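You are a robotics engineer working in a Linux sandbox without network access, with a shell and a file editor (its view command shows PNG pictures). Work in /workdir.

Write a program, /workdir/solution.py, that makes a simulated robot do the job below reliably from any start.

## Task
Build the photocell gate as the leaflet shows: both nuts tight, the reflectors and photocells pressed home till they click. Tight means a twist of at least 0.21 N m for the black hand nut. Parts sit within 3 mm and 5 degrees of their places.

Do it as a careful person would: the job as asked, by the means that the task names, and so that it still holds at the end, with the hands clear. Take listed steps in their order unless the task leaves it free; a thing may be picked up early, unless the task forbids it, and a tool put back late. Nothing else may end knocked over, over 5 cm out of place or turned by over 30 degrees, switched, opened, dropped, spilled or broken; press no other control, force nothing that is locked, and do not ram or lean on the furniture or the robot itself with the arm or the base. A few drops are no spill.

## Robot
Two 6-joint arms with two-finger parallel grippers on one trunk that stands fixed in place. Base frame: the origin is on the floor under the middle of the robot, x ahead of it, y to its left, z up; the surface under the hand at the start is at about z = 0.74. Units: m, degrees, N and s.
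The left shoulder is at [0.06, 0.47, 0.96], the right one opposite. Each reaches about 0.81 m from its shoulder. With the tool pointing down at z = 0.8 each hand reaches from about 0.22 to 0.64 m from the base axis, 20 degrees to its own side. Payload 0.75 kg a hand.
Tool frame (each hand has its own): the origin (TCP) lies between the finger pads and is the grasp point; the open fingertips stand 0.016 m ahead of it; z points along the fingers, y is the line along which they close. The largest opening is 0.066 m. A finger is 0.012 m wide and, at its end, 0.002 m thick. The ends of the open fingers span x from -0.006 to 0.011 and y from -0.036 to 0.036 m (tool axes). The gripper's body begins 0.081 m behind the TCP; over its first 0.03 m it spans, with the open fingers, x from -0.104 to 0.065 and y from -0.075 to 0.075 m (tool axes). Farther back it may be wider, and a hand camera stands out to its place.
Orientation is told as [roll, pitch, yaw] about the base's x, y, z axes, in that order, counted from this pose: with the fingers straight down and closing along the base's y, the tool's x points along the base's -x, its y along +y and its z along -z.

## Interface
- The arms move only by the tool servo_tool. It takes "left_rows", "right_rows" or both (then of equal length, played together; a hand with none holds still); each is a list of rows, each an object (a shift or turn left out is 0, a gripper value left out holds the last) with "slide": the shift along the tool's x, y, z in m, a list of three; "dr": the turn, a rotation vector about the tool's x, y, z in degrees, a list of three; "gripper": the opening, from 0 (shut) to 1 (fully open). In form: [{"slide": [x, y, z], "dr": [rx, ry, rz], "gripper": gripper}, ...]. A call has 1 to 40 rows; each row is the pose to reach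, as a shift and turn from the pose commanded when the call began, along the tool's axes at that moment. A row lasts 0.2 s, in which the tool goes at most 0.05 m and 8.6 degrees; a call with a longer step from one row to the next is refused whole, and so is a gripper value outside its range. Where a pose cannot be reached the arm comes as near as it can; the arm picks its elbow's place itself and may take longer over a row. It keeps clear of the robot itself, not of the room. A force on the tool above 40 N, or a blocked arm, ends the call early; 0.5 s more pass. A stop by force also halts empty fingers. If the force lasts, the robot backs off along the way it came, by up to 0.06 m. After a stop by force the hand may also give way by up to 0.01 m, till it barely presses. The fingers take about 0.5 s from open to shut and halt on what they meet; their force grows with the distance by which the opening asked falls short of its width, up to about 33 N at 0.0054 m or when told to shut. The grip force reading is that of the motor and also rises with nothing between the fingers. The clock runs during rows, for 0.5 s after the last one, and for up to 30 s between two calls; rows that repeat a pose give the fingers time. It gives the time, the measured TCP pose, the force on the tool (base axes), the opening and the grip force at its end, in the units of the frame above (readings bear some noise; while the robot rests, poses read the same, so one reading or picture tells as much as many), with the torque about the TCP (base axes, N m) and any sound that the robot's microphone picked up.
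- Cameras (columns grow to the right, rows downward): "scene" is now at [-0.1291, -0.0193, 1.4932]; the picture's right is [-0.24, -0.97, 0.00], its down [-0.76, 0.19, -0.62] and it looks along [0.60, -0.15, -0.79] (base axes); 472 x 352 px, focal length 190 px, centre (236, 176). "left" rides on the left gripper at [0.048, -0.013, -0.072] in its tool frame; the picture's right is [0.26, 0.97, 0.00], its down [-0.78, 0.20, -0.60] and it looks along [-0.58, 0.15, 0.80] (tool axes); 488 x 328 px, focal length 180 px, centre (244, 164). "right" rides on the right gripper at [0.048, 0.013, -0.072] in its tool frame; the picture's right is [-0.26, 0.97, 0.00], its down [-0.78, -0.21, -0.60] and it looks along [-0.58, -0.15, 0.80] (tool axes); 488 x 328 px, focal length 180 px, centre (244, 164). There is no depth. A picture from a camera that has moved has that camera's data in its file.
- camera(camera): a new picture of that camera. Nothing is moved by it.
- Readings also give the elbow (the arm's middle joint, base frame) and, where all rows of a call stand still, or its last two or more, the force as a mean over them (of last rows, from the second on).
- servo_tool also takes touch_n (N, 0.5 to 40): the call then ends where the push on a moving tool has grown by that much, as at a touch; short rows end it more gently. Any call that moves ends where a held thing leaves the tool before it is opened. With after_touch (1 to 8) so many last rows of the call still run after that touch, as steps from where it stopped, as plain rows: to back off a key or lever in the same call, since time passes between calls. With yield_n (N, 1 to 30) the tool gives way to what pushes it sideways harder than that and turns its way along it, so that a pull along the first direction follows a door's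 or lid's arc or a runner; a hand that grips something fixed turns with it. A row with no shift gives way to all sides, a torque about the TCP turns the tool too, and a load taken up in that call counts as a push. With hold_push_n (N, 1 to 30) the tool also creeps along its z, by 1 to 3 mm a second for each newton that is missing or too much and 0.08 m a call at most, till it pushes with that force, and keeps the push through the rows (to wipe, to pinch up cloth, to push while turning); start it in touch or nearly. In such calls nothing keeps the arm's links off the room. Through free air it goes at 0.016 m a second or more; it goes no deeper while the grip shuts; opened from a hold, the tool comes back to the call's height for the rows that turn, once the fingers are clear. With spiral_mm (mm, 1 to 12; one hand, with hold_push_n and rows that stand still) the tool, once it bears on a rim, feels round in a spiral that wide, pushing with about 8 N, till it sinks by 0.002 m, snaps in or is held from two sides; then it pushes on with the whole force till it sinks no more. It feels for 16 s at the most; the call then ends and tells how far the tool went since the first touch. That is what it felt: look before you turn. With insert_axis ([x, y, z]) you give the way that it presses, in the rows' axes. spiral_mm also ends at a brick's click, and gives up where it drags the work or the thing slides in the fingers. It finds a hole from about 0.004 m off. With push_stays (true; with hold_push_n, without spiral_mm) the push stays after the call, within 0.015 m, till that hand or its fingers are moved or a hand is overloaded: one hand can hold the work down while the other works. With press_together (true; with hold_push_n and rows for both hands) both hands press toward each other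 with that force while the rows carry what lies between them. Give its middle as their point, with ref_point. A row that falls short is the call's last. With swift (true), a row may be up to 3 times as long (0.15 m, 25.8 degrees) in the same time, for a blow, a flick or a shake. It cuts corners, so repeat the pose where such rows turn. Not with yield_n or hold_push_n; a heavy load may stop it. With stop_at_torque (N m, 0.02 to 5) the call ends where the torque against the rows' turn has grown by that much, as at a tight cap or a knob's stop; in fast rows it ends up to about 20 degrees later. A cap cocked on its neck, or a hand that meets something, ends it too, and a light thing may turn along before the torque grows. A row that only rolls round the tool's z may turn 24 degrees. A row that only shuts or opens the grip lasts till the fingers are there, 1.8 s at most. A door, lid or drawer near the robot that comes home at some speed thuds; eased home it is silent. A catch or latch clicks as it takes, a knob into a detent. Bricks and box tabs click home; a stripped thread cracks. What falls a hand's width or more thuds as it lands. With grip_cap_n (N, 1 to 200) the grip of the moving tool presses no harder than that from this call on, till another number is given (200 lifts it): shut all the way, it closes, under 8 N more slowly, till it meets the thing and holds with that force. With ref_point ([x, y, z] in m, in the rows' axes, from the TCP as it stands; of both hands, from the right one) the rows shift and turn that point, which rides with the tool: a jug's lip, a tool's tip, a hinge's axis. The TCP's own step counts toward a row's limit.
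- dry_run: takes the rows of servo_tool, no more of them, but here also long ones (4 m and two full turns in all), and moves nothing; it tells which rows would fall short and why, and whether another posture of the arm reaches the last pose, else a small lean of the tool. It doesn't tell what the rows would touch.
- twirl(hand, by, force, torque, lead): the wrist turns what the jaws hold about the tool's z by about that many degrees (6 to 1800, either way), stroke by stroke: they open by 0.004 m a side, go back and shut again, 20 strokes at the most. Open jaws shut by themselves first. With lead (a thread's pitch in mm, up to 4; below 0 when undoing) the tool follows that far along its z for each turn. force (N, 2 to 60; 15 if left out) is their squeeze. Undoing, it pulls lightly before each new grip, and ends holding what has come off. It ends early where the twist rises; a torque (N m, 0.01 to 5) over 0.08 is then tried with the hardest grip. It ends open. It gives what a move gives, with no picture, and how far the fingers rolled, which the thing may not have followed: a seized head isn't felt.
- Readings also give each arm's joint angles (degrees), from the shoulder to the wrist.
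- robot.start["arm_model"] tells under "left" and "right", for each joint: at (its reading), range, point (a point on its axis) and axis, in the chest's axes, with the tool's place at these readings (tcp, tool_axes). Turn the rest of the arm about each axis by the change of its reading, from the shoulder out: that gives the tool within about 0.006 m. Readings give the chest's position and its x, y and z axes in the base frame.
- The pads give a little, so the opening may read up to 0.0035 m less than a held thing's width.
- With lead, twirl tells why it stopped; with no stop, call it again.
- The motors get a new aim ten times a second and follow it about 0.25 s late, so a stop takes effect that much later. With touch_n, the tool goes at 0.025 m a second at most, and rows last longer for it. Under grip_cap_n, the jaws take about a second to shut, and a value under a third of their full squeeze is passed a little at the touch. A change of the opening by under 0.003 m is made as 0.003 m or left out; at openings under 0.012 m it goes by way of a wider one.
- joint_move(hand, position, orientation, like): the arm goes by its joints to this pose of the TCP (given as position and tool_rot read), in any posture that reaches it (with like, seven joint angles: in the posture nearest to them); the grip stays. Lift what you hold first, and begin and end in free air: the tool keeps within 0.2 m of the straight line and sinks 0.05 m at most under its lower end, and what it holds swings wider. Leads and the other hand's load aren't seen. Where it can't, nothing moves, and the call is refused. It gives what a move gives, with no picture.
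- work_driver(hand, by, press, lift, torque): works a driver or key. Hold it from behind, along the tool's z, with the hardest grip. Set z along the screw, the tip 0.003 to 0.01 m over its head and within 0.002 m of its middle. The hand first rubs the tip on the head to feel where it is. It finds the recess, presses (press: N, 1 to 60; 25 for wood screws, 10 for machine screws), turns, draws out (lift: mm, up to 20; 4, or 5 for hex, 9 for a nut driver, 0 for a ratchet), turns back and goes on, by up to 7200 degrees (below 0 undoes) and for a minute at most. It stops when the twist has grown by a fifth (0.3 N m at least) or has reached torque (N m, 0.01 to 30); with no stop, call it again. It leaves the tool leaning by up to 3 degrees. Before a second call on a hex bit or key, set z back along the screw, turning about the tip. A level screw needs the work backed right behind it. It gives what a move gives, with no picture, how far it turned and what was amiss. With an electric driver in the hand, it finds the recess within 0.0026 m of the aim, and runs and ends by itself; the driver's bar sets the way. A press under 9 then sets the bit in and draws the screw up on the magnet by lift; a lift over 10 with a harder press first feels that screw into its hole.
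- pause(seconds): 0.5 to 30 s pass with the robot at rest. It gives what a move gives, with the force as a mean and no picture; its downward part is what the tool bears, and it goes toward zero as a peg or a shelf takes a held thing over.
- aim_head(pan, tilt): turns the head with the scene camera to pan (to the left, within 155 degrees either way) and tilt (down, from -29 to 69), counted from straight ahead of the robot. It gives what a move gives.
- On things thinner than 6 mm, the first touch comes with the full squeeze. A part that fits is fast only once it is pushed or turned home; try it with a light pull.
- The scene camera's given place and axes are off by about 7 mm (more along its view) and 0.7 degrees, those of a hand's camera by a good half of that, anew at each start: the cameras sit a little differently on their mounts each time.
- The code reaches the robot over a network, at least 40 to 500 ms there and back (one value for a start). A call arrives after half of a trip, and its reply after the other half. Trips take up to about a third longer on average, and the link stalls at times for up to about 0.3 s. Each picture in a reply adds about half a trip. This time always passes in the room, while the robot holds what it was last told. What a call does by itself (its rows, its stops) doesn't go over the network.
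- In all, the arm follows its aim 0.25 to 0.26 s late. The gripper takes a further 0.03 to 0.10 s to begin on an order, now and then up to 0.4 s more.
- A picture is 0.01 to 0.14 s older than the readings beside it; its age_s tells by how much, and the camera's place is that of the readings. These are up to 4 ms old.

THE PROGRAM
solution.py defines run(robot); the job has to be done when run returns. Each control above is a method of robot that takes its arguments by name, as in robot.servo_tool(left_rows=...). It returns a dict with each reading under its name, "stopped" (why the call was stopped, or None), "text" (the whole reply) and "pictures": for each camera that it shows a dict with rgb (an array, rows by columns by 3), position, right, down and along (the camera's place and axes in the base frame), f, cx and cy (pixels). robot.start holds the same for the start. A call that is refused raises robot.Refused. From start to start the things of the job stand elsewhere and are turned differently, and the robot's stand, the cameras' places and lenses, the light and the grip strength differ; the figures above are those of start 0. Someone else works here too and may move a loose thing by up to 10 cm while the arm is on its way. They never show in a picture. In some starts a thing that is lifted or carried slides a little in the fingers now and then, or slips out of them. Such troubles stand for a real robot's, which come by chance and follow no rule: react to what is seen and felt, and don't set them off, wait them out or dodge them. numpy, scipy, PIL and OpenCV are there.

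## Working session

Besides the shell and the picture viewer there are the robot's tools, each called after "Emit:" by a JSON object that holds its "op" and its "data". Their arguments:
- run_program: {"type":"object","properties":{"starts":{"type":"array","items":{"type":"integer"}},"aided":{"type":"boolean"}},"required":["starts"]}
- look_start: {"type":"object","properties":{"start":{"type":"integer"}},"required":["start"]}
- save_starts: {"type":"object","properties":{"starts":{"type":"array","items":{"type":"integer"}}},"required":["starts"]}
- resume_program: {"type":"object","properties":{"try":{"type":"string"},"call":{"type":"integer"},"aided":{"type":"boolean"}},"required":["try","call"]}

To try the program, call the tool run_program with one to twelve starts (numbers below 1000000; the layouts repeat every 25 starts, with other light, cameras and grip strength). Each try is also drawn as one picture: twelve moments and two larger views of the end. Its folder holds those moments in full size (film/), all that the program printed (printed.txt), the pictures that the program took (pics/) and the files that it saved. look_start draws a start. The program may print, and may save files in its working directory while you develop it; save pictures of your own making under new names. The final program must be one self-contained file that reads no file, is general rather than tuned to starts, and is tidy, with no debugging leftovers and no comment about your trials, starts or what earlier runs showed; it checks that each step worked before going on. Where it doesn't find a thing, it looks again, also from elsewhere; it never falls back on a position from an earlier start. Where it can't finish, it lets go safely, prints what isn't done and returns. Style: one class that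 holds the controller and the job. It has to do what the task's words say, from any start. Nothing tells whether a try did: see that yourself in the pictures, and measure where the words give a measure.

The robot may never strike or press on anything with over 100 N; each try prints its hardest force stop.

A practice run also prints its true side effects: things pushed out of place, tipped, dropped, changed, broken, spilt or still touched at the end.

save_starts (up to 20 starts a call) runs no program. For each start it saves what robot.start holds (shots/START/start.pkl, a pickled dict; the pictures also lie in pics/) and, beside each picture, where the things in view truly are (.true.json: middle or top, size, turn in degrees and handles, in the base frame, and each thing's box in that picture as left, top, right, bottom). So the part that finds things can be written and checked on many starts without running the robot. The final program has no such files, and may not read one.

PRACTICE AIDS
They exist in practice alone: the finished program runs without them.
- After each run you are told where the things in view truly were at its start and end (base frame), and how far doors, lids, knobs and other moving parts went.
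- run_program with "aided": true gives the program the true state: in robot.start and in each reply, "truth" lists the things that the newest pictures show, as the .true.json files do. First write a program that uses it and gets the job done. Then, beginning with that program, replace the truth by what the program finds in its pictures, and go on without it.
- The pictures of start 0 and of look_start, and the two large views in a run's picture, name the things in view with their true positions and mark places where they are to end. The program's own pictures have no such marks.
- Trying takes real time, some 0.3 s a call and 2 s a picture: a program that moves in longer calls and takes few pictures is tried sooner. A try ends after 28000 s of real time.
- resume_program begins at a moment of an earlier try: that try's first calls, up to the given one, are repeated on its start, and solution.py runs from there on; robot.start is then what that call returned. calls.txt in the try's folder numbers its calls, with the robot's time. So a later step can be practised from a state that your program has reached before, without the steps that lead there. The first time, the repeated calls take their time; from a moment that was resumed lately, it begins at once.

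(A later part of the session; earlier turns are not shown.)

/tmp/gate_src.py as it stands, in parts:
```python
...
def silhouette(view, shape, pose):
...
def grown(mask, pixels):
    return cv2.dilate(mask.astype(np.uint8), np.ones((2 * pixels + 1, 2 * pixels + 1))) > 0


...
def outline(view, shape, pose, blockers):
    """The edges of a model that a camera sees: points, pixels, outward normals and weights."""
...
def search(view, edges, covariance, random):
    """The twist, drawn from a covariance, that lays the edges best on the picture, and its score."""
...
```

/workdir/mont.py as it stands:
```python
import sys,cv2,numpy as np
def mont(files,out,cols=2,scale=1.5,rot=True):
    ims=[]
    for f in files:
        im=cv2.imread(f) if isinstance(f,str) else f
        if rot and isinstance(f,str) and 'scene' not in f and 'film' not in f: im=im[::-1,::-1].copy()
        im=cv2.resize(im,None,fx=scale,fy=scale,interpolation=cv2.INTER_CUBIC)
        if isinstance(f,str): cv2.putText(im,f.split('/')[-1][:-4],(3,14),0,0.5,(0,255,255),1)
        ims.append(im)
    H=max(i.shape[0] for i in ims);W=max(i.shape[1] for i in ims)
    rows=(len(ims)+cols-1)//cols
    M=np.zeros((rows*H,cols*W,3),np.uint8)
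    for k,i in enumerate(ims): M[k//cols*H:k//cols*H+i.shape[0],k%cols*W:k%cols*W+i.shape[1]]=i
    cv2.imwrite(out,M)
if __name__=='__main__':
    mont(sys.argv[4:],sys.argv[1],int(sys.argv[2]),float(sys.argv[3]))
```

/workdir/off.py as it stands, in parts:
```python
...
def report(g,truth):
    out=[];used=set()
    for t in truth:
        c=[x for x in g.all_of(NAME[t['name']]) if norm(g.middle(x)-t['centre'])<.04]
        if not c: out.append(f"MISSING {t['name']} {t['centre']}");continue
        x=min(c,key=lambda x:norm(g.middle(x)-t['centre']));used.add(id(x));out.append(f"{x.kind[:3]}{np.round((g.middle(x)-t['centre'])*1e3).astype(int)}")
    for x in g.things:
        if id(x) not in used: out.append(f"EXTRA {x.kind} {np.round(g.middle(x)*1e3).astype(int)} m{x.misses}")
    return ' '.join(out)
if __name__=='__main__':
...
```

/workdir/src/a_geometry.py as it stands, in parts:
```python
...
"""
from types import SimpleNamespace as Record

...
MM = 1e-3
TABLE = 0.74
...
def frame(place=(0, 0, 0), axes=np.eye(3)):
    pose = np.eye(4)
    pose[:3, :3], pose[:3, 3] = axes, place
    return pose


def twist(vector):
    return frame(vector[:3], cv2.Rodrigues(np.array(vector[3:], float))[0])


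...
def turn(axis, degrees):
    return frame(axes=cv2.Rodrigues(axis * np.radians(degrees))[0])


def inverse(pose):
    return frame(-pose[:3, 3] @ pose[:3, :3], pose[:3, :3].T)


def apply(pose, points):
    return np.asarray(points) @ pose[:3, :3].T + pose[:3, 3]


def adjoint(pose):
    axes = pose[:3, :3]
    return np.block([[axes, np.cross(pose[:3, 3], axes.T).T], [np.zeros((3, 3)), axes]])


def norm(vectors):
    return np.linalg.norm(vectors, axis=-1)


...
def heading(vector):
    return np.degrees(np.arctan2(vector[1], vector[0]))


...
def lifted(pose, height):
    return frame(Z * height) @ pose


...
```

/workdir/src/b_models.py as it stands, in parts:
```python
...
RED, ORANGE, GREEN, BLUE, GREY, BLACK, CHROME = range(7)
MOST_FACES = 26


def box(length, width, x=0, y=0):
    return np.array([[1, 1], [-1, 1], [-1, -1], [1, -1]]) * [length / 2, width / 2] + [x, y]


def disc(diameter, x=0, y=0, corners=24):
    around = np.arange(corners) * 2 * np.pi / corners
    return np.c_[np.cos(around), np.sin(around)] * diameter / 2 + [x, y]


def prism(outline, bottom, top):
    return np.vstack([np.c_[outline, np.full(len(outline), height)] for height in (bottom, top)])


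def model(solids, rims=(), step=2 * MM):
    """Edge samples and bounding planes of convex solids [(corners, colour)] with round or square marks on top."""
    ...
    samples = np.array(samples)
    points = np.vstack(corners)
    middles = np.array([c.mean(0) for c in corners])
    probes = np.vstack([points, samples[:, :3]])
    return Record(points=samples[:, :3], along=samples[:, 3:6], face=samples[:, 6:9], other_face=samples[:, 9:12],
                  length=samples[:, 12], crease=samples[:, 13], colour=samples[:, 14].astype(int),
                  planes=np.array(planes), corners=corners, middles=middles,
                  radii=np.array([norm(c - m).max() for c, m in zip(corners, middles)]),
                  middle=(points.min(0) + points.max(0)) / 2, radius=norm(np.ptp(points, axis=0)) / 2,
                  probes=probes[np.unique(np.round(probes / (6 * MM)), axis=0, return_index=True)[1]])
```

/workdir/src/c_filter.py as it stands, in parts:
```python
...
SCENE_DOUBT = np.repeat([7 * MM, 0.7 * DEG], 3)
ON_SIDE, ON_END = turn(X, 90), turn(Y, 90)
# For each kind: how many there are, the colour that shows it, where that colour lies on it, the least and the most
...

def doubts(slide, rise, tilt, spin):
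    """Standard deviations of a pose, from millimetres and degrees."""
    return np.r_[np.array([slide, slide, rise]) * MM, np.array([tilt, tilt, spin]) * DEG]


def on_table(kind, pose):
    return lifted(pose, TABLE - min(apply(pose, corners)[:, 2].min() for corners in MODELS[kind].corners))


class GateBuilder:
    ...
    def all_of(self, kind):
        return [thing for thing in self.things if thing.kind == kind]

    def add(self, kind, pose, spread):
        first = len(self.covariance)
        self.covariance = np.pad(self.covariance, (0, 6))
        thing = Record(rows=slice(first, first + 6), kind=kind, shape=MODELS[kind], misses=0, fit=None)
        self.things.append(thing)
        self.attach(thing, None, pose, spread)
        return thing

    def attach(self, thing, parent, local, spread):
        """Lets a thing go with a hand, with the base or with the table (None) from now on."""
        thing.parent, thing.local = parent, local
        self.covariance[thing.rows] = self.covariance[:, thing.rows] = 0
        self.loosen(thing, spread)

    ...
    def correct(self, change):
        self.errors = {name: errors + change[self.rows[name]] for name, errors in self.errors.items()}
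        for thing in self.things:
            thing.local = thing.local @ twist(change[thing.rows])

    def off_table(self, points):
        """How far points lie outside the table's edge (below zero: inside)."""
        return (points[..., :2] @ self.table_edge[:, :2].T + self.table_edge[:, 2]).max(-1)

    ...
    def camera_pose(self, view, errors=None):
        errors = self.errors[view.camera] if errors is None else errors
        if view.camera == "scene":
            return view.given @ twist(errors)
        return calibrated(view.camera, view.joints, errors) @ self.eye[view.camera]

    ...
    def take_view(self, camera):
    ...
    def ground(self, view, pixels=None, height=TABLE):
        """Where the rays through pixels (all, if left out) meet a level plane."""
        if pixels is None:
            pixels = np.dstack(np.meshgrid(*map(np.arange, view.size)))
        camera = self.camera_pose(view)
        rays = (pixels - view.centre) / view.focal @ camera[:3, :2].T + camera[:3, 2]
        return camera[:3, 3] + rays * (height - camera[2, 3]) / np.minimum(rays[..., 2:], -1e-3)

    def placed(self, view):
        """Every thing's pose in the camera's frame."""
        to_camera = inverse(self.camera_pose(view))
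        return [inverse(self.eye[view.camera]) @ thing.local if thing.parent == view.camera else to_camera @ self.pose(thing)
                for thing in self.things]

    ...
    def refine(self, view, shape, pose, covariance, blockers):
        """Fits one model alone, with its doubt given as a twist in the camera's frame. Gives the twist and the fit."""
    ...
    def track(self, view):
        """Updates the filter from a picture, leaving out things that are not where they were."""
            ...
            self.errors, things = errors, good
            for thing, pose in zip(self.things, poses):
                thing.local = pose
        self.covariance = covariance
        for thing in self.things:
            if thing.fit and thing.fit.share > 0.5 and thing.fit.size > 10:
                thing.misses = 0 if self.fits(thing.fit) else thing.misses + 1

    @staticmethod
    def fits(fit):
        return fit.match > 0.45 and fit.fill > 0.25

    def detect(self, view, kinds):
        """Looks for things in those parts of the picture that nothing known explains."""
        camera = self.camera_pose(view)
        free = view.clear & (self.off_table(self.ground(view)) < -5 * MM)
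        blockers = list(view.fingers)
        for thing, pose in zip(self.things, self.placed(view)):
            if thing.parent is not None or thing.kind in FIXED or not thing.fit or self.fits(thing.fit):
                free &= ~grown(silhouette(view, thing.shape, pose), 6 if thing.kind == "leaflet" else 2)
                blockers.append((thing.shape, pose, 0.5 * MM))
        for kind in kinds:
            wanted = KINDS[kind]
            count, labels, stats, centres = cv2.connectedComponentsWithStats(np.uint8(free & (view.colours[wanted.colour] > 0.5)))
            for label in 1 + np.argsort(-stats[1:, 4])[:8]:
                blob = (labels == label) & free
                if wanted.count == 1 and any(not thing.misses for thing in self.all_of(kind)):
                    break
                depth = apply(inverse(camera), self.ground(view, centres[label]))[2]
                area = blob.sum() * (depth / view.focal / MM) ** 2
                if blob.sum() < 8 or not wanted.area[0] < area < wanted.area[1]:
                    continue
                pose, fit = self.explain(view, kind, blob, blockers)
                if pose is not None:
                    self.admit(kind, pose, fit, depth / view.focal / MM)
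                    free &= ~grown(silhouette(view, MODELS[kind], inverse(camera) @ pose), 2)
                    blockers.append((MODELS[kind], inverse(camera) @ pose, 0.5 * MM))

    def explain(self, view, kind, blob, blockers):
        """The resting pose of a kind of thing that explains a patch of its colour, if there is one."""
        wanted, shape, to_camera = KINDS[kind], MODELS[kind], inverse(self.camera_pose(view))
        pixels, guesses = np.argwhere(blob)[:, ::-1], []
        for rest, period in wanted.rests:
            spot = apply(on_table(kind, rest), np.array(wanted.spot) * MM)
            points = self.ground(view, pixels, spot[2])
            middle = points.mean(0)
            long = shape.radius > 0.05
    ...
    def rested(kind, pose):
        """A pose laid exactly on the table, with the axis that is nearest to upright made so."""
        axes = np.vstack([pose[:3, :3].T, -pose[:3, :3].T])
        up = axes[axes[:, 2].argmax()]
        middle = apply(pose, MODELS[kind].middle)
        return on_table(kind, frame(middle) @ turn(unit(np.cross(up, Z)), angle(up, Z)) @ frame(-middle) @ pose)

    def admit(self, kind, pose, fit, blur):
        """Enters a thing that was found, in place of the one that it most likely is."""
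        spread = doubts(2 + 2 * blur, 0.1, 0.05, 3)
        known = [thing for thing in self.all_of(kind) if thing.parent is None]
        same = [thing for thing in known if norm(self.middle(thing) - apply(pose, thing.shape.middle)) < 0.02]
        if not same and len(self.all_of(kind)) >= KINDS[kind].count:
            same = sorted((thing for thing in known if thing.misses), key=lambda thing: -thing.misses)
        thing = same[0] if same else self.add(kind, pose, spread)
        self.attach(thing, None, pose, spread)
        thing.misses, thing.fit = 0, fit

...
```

```bash
cd /workdir && export OMP_NUM_THREADS=1 OPENBLAS_NUM_THREADS=1 && python3 - <<'E'
import re
p='src/b_models.py';s=open(p).read()
s=s.replace("""                  middle=(points.min(0) + points.max(0)) / 2, radius=norm(np.ptp(points, axis=0)) / 2,
""","""                  middle=(points.min(0) + points.max(0)) / 2, half=np.ptp(points, axis=0) / 2,
                  radius=norm(np.ptp(points, axis=0)) / 2, hull=points[ConvexHull(points).vertices],
""")
s=s.rstrip()+'''


def gap(shape, pose, other, other_pose):
    """Roughly the distance between two models, up to FAR; below zero where they overlap."""
    least, between = FAR, inverse(other_pose) @ pose
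    if norm(apply(between, shape.middle) - other.middle) < shape.radius + other.radius + FAR:
        for solid, points in ((other, apply(between, shape.probes)), (shape, apply(inverse(between), other.probes))):
            points = points[np.all(np.abs(points - solid.middle) < solid.half + FAR, 1)]
            if len(points):
                least = min(least, (solid.planes[..., :3] @ points.T + solid.planes[..., 3:]).max(1).min())
    return least


def over_table(shape, pose):
    return apply(pose, shape.hull)[:, 2].min() - TABLE


'''
s=s.replace("MOST_FACES = 26\n","MOST_FACES = 26\nFAR = 0.03\n")
open(p,'w').write(s)
E
cat > src/b_parts.py <<'E'
POST_PLACES, PEG_PLACES, STAND_PLACES = (-108, 108), (-52, 0, 52), (-26, 26)
BLOCK_OUTLINE = np.array([[14, 14], [6, 40], [-6, 40], [-14, 14]])
POST = [(prism(box(15, 15), 0, 113), GREY), (prism(disc(7.6, corners=12), 113, 143), CHROME)]
STAND = [(prism(box(113, 32), 0, 4), BLACK)] + [(prism(box(23, 23, x), 4, 14), BLACK) for x in STAND_PLACES]
MODELS = {
    "base": model([(prism(box(270, 79.6), 0.5, 11.5), BLUE)]
                  + [(prism(box(30, 30, x), 11.5, 37), GREY) for x in POST_PLACES]
                  + [(prism(disc(7, x, corners=12), 11.5, 19.5), CHROME) for x in PEG_PLACES],
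                  [(box(18, 18, x), 37) for x in POST_PLACES]
                  + [(disc(8, x, y, 12), 12) for x in POST_PLACES for y in (-28, 28)]),
    "reflector": model([(prism(disc(29.8), 0.5, 13.5), RED)]),
    "post": model(POST),
    "block": model([(prism(np.vstack([BLOCK_OUTLINE, -BLOCK_OUTLINE]), 0, 30), GREEN)], [(box(16.8, 16.8), 30)]),
    "bar": model([(prism(box(252, 31.8), 0.5, 14.5), GREY)],
                 [(disc(8.6, x, corners=12), 14.5) for x in POST_PLACES] + [(disc(18.3, x), 14.5) for x in PEG_PLACES]),
    "nut": model([(prism(disc(30.5), 0.5, 16.5), BLACK)], [(disc(14), 16.5)]),
    "photocell": model([(prism(disc(16.3), 0.5, 19.5), ORANGE), (prism(disc(17.7), 19.5, 64), CHROME),
                        (prism(disc(24.5), 40, 43.5), CHROME), (prism(disc(10.5), 64, 69), CHROME),
                        (prism(disc(14.4), 69, 84.5), CHROME)]),
    "rack": model([(prism(box(160, 36), 0, 43), BLACK), (prism(box(198, 24), 0, 3.5), BLACK)],
                  [(disc(20, x), 43) for x in PEG_PLACES]),
    "stand": model(STAND + [(points + [x, 0, 5], colour) for points, colour in POST for x in STAND_PLACES]),
    "empty stand": model(STAND),
    "leaflet": model([([[x, y, z] for x in (-210, 210) for y, z in ((0, 1), (133, 265), (134, 264), (1, 0))], GREY)], step=8 * MM),
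}
FINGER_SOLIDS = [np.array([[8.8, 0, 16.3], [-1.2, 0, 16.1], [8.8, 1, 16.3], [-1.2, 1, 16.1], [20.3, 5, -40], [20.8, 24, -39],
                           [-21, 0, -52], [-19, 25, -58], [20.3, 6, -60], [20.3, 25, -60]]),
                 np.array([[x, y, z] for y in (5, 26) for x, z in
                           ((21, -38), (26, -43.5), (28, -49.5), (26, -56.5), (21, -85), (-26, -85), (-22, -52))])]
FINGER = model([(points, BLACK) for points in FINGER_SOLIDS])
FINGER_CORNERS = np.array([[8.4, 0.63, 17.7], [-1.24, 0.02, 16.09], [20.72, 28.04, -43.75], [-24.53, 6.52, -48.38]]) * MM
WIDEST = 66


@lru_cache(None)
def gripper(opening):
    """The hand's model for an opening in millimetres: fingers, camera, body and wrist."""
    fingers = [(points + [0, opening / 2, 0]) * [1, side, 1] for points in FINGER_SOLIDS for side in (1, -1)]
    body = [prism(box(32, 56, 52), -100, -66), prism(box(169, 150, -19.5), -130, -81), prism(box(110, 110), -250, -130)]
    return model([(points, BLACK) for points in fingers + body], step=6 * MM)


E
sed -i 's/^from types import SimpleNamespace as Record/from functools import lru_cache\nfrom types import SimpleNamespace as Record/' src/a_geometry.py
python3 - <<'E'
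p='/workdir/src/c_filter.py';s=open(p).read()
a=s.index("ON_SIDE, ON_END");b=s.index("def doubts(")
s=s[:a]+'''UPRIGHT, ON_SIDE, ON_END = np.eye(4), turn(X, 90), turn(Y, 90)
# For each kind: how many there are, the colour that shows it, where that colour lies on it, the least and the most
# of it (square millimetres), and its resting poses with the turn after which they repeat.
KINDS = {
    "leaflet": Record(count=1, colour=GREY, spot=(0, 35, 70), area=(8000, 2e5), rests=[(UPRIGHT, 360)]),
    "base": Record(count=1, colour=BLUE, spot=(0, 0, 12), area=(3000, 35000), rests=[(UPRIGHT, 180)]),
    "stand": Record(count=1, colour=BLACK, spot=(0, 0, 5), area=(800, 6000), rests=[(UPRIGHT, 180)]),
    "rack": Record(count=1, colour=BLACK, spot=(0, 0, 22), area=(2500, 16000), rests=[(UPRIGHT, 180)]),
    "bar": Record(count=1, colour=GREY, spot=(0, 0, 8), area=(1500, 16000), rests=[(UPRIGHT, 180), (ON_SIDE, 180)]),
    "block": Record(count=2, colour=GREEN, spot=(0, 0, 15), area=(400, 5500), rests=[(UPRIGHT, 180), (ON_END, 180)]),
    "reflector": Record(count=3, colour=RED, spot=(0, 0, 7), area=(200, 1600), rests=[(UPRIGHT, 0), (ON_SIDE, 180)]),
    "photocell": Record(count=3, colour=ORANGE, spot=(0, 0, 8), area=(30, 700), rests=[(UPRIGHT, 0), (ON_SIDE, 360)]),
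    "nut": Record(count=2, colour=BLACK, spot=(0, 0, 8), area=(250, 1800), rests=[(UPRIGHT, 0), (ON_SIDE, 180)]),
    "post": Record(count=2, colour=GREY, spot=(0, 0, 56), area=(500, 3500), rests=[(ON_SIDE, 360), (UPRIGHT, 90)]),
}
FIXED = ("leaflet", "rack", "stand")


'''+s[b:]
s=s.replace('''    return lifted(pose, TABLE - min(apply(pose, corners)[:, 2].min() for corners in MODELS[kind].corners))''','''    return lifted(pose, 0.3 * MM - over_table(MODELS[kind], pose))''')
s=s.replace('''    def add(self, kind, pose, spread):
        first = len(self.covariance)
        self.covariance = np.pad(self.covariance, (0, 6))
        thing = Record(rows=slice(first, first + 6), kind=kind, shape=MODELS[kind], misses=0, fit=None)
        self.things.append(thing)
        self.attach(thing, None, pose, spread)
        return thing
''','''    def add(self, kind, parent, local, spread):
        used = [thing.rows.start for thing in self.things]
        first = next(row for row in range(self.rows["scene"].stop, 10 ** 4, 6) if row not in used)
        self.covariance = np.pad(self.covariance, (0, max(0, first + 6 - len(self.covariance))))
        thing = Record(rows=slice(first, first + 6), kind=kind, shape=MODELS[kind], trust=1, fit=None, seat=None)
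        self.things.append(thing)
        self.attach(thing, parent, local, spread)
        return thing

    def forget(self, thing):
        self.things = [other for other in self.things if other is not thing and other.parent is not thing]

    def knows(self, thing):
        return any(other is thing for other in self.things)
''')
a=s.index("        for thing in self.things:\n            if thing.fit and thing.fit.share > 0.5 and thing.fit.size > 10:");b=s.index("    @staticmethod\n    def fits")
s=s[:a]+'''        for thing in self.things:
            if thing.fit and thing.fit.share > 0.5 and thing.fit.size > 10:
                gone = thing.fit.fill < 0.15 and thing.fit.match < 0.35
                thing.trust = min(thing.trust + (1 if self.fits(thing.fit) else -2 if gone else -1), 3)

'''+s[b:]
a=s.index("    def detect(self, view, kinds):");b=s.index("    def explain(")
s=s[:a]+'''    def detect(self, view, kind):
        """Looks for things of a kind in those parts of the picture that nothing known explains."""
        wanted, to_camera, found = KINDS[kind], inverse(self.camera_pose(view)), False
        count, labels, stats, centres = cv2.connectedComponentsWithStats(np.uint8(view.free & (view.colours[wanted.colour] > 0.5)))
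        for label in 1 + np.argsort(-stats[1:, 4])[:8]:
            sure = [thing for thing in self.all_of(kind) if thing.trust > 0 and (not thing.fit or self.fits(thing.fit))]
            if (wanted.count == 1 or kind == "post") and len(sure) >= wanted.count:
                break
            blob = (labels == label) & view.free
            blur = apply(to_camera, self.ground(view, centres[label]))[2] / view.focal / MM
            if blob.sum() >= 8 and wanted.area[0] < blob.sum() * blur ** 2 < wanted.area[1]:
                pose = self.explain(view, kind, blob, wanted.rests if blur < 3.5 or kind == "post" else wanted.rests[:1])
                if pose is not None:
                    self.admit(kind, pose, doubts(2 + 2 * blur, 0.3, 0.1, 3))
                    self.account_for(view, MODELS[kind], to_camera @ pose)
                    found = True
        return found

    @staticmethod
    def account_for(view, shape, pose):
        view.free &= ~grown(silhouette(view, shape, pose), 6 if shape is MODELS["leaflet"] else 2)
        view.known.append((shape, pose, 0.5 * MM))

'''+s[b:]
a=s.index("    def explain(");b=s.index("    @staticmethod\n    def rested")
s=s[:a]+'''    def explain(self, view, kind, blob, rests):
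        """The resting pose of a kind of thing that explains a patch of its colour, if there is one."""
        shape, to_camera, blockers = MODELS[kind], inverse(self.camera_pose(view)), view.fingers + view.known
        pixels, guesses = np.argwhere(blob)[:, ::-1], []
        for rest, period in rests:
            spot = apply(on_table(kind, rest), np.array(KINDS[kind].spot) * MM)
            points = self.ground(view, pixels, spot[2])
            middle, long = points.mean(0), norm((rest[:3, :3] @ shape.half)[:2]) > 0.05
            if long:
                axis = np.linalg.eigh(np.cov(points[:, :2].T))[1][:, 1]
                yaws = heading(axis) - (90 if kind == "post" else 0) + np.arange(0, period, 180)
            else:
                yaws = np.arange(0, max(period, 1), 20)
            for yaw in yaws:
                pose = frame(middle) @ turn(Z, yaw) @ frame(-spot) @ on_table(kind, rest)
                lever = adjoint(to_camera @ frame(middle) @ turn(Z, yaw))
                spread = lever * doubts(0.2 * shape.radius / MM if long else 4, 0.5, 0.3, 8 * (period > 0)) ** 2 @ lever.T
                edges = outline(view, shape, to_camera @ pose, blockers)
                if edges.weights.sum() > 5:
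                    change, score = search(view, edges, spread, self.random)
                    guesses.append((score + 0.2 * (rest is UPRIGHT), twist(change) @ to_camera @ pose, spread / 9, rest))
        best, chosen = 0, None
        for _, pose, spread, rest in sorted(guesses, key=lambda guess: -guess[0])[:3]:
            change, fit = self.refine(view, shape, pose, spread, blockers)
            pose = twist(change) @ pose
            if fit and fit.match > (0.55 if rest is UPRIGHT else 0.7) and fit.fill > 0.4 and fit.share > 0.4:
                covered = grown(silhouette(view, shape, pose), 1)[blob].mean()
                score = fit.match + 0.5 * fit.fill + covered + 0.12 * (rest is UPRIGHT)
                if covered > 0.6 and score > best and all(gap(shape, pose, *known[:2]) > -5 * MM for known in view.known):
                    best, chosen = score, self.rested(kind, inverse(to_camera) @ pose)
        return chosen

'''+s[b:]
a=s.index("    def admit(")
s=s[:a]+'''    def admit(self, kind, pose, spread):
        """Enters a thing that was found, in place of the one that it most likely is."""
        middle = apply(pose, MODELS[kind].middle)
        same = [thing for thing in self.all_of(kind) if KINDS[kind].count == 1
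                or thing.parent is None and norm(self.middle(thing) - middle) < 0.02]
        if kind == "stand":
            for thing in same:
                self.forget(thing)
            stand = self.add(kind, None, pose, spread)
            stand.shape = MODELS["empty stand"]
            for x in STAND_PLACES:
                self.add("post", stand, frame((x * MM, 0, 5 * MM)), doubts(0.4, 0.3, 0.5, 1.5))
        elif same:
            flipped = kind == "base" and same[0].local[:3, 0] @ pose[:3, 0] < 0
            self.attach(same[0], None, pose @ turn(Z, 180 * flipped), spread)
            same[0].trust, same[0].fit = 1, None
        else:
            self.add(kind, None, pose, spread)

    def look(self, camera):
        """Takes a picture, updates what is known, and finds things that are new or have moved."""
        view = self.take_view(camera)
        self.track(view)
        view.free, view.known = view.clear & (self.off_table(self.ground(view)) < -5 * MM), []
        for thing, pose in zip(self.things, self.placed(view)):
            if thing.parent is not None or not thing.fit or self.fits(thing.fit) or thing.trust > 1 and thing.kind in FIXED:
                self.account_for(view, thing.shape, pose)
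        found = [self.detect(view, kind) for kind in KINDS if kind != ("post" if camera == "scene" else "leaflet")]
        for thing in self.things:
            if thing.trust < 0 and thing.parent is None and thing.kind not in FIXED + ("base",):
                self.forget(thing)
        if any(found):
            trusts = [thing.trust for thing in self.things]
            self.track(view)
            for thing, trust in zip(self.things, trusts):
                thing.trust = trust
        return view

'''
open(p,'w').write(s)
p='/workdir/off.py';s=open(p).read()
s=s.replace("m{x.misses}","t{x.trust}").replace("if id(x) not in used:","if id(x) not in used and x.kind not in FIXED:")
s=s.replace("    return ' '.join(out)","    return ' '.join(out)+' '+' '.join(f'{x.kind}{np.round(g.middle(x)*1e3).astype(int)}t{x.trust}' for x in g.things if x.kind in('rack','stand'))")
open(p,'w').write(s)
E
(python3 off.py 1 3 5 8 10 11 > /tmp/o1 2>&1 &  python3 off.py 12 17 19 21 23 24 > /tmp/o2 2>&1; wait; cat /tmp/o1 /tmp/o2)
```

```text
1 6.0s bas[-1 -5  1] pos[ 2 -5  1] blo[ 0 -3  0] pos[ 2 -5  1] blo[ 3 -5  0] bar[ 0 -6  0] nut[-1 -6  0] nut[-2 -8  0] pho[-3 -6 -1] ref[-1 -8  0] pho[-2 -5  0] ref[-2 -6  0] pho[-1 -9 -1] ref[-2 -7  0] lea[-21  -8   0] stand[562 265 747]t3 rack[ 584 -233  761]t3
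3 6.1s bas[8 6 0] pos[7 9 1] blo[7 7 0] pos[8 9 1] blo[8 7 0] bar[9 7 0] nut[10  5  1] nut[10  6  0] pho[ 9  4 -1] ref[9 4 0] pho[ 9  6 -1] ref[10  3  0] pho[10  4 -1] ref[11  5  0] lea[-13  12   0] stand[567 279 747]t3 rack[ 595 -220  761]t3
5 4.7s bas[-5 -9  1] pos[ -1 -10   0] blo[  0 -10   0] pos[ -2 -10   0] blo[-6 -7  0] bar[-2 -7  1] nut[-9 -9  0] nut[ -9 -11   1] pho[ -5 -11  -1] ref[ -8 -11   0] pho[ -4 -11  -1] ref[-8 -9  0] pho[-7 -9  0] ref[ -6 -11   0] lea[-27  -6   0] stand[558 260 747]t3 rack[ 577 -237  761]t3
8 6.2s bas[ 5 -2  1] pos[ 7 -3  1] blo[ 7 -2  0] pos[ 7 -3  1] blo[ 8 -3  0] bar[ 5 -3  0] nut[ 5 -1  0] nut[ 2 -4  0] pho[ 4 -2 -1] ref[ 2 -2  0] pho[ 4 -4 -1] ref[ 2 -3  0] pho[ 2 -1 -1] ref[ 2 -2  0] lea[-10  -2   0] stand[567 268 747]t3 rack[ 588 -229  761]t3
10 4.8s bas[-2  6  0] pos[-3  5  1] blo[-3  6  0] pos[-3  5  1] blo[-3  5  0] bar[-3  3  1] nut[-3  3  1] nut[-3  4  0] pho[-3  4 -1] ref[-2  3  0] pho[-2  3 -1] ref[-3  4  0] pho[-5  3 -1] ref[-3  3  0] lea[-30   2   0] stand[558 275 747]t3 rack[ 583 -222  761]t3
11 6.1s bas[2 9 1] pos[ 2 11  1] blo[ 2 10  0] pos[ 2 11  0] blo[ 1 10  0] bar[ 3 11  0] nut[3 9 0] nut[ 5 10  0] pho[ 4 11 -1] ref[ 5 10 -1] pho[ 4  9 -1] ref[4 9 0] pho[ 4 10 -1] ref[ 2 10  0] lea[-11   9   0] stand[562 281 747]t3 rack[ 589 -215  761]t3
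12 5.1s bas[ 1 -5  1] pos[ 2 -5  1] blo[ 2 -5  0] pos[ 2 -5  0] blo[ 2 -4  0] bar[ 1 -6  0] nut[ 0 -5  0] nut[ 0 -6  0] pho[ 0 -6  0] pho[ 0 -6 -1] ref[ 1 -6  0] pho[ 1 -6  0] ref[ 1 -6  0] ref[ 0 -7  0] lea[-21  -9   0] stand[562 265 747]t3 rack[ 586 -231  761]t3
17 5.7s bas[7 2 1] pos[6 5 1] blo[6 5 0] pos[6 5 1] blo[6 4 0] bar[7 4 0] nut[8 2 0] nut[8 2 0] pho[ 9  4 -1] ref[8 2 0] pho[ 8  2 -1] ref[7 3 0] MISSING barrel photocell [0.672, -0.284, 0.783] ref[6 5 0] lea[-12   9   0] EXTRA nut [ 732 -285  748] t0 stand[617 275 747]t3 rack[ 643 -222  761]t3
19 5.4s bas[0 4 1] pos[-1  5  1] blo[-1  5  0] pos[0 5 1] blo[-1  5  0] bar[1 5 0] nut[1 4 1] nut[1 4 0] pho[ 1  4 -1] pho[ 1  4 -1] ref[0 4 0] pho[ 2  6 -1] ref[2 4 0] ref[0 5 0] lea[-28   8   0] stand[560 275 747]t3 rack[ 587 -220  761]t3
21 4.9s bas[-1  4  1] pos[0 5 0] blo[-1  6  0] pos[0 4 0] blo[-1  5  0] bar[-1  2  1] nut[1 2 0] nut[0 3 0] pho[ 0  3 -1] ref[-1  3  0] pho[ 0  2 -1] ref[0 1 0] pho[0 2 0] ref[-1  3  0] lea[-25   5   0] EXTRA nut [ 422 -290  748] t0 stand[560 275 747]t3 rack[ 585 -223  761]t3
23 5.4s bas[-4  8  0] pos[-5  9  0] blo[-6 10  0] pos[-4  9  0] blo[-6  6  0] bar[-3  9  0] nut[-1  6  0] nut[0 9 0] pho[-3  9 -1] ref[2 7 0] pho[ 0  8 -1] ref[-1  8  0] pho[ 1  8 -1] ref[0 8 0] lea[-34  10   0] stand[555 279 747]t3 rack[ 586 -217  761]t3
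24 5.1s bas[-2  9  1] pos[-1  9  1] blo[-1  9  0] pos[-1  9  0] blo[-1  9  0] bar[-1  8  0] nut[-1  7  0] nut[-1  7  0] pho[-1  6 -1] ref[-1  7  0] pho[ 0  6 -1] ref[1 7 0] pho[-1  7 -1] ref[-1  7  0] lea[-32   7   0] stand[559 279 747]t3 rack[ 585 -218  761]t3
```

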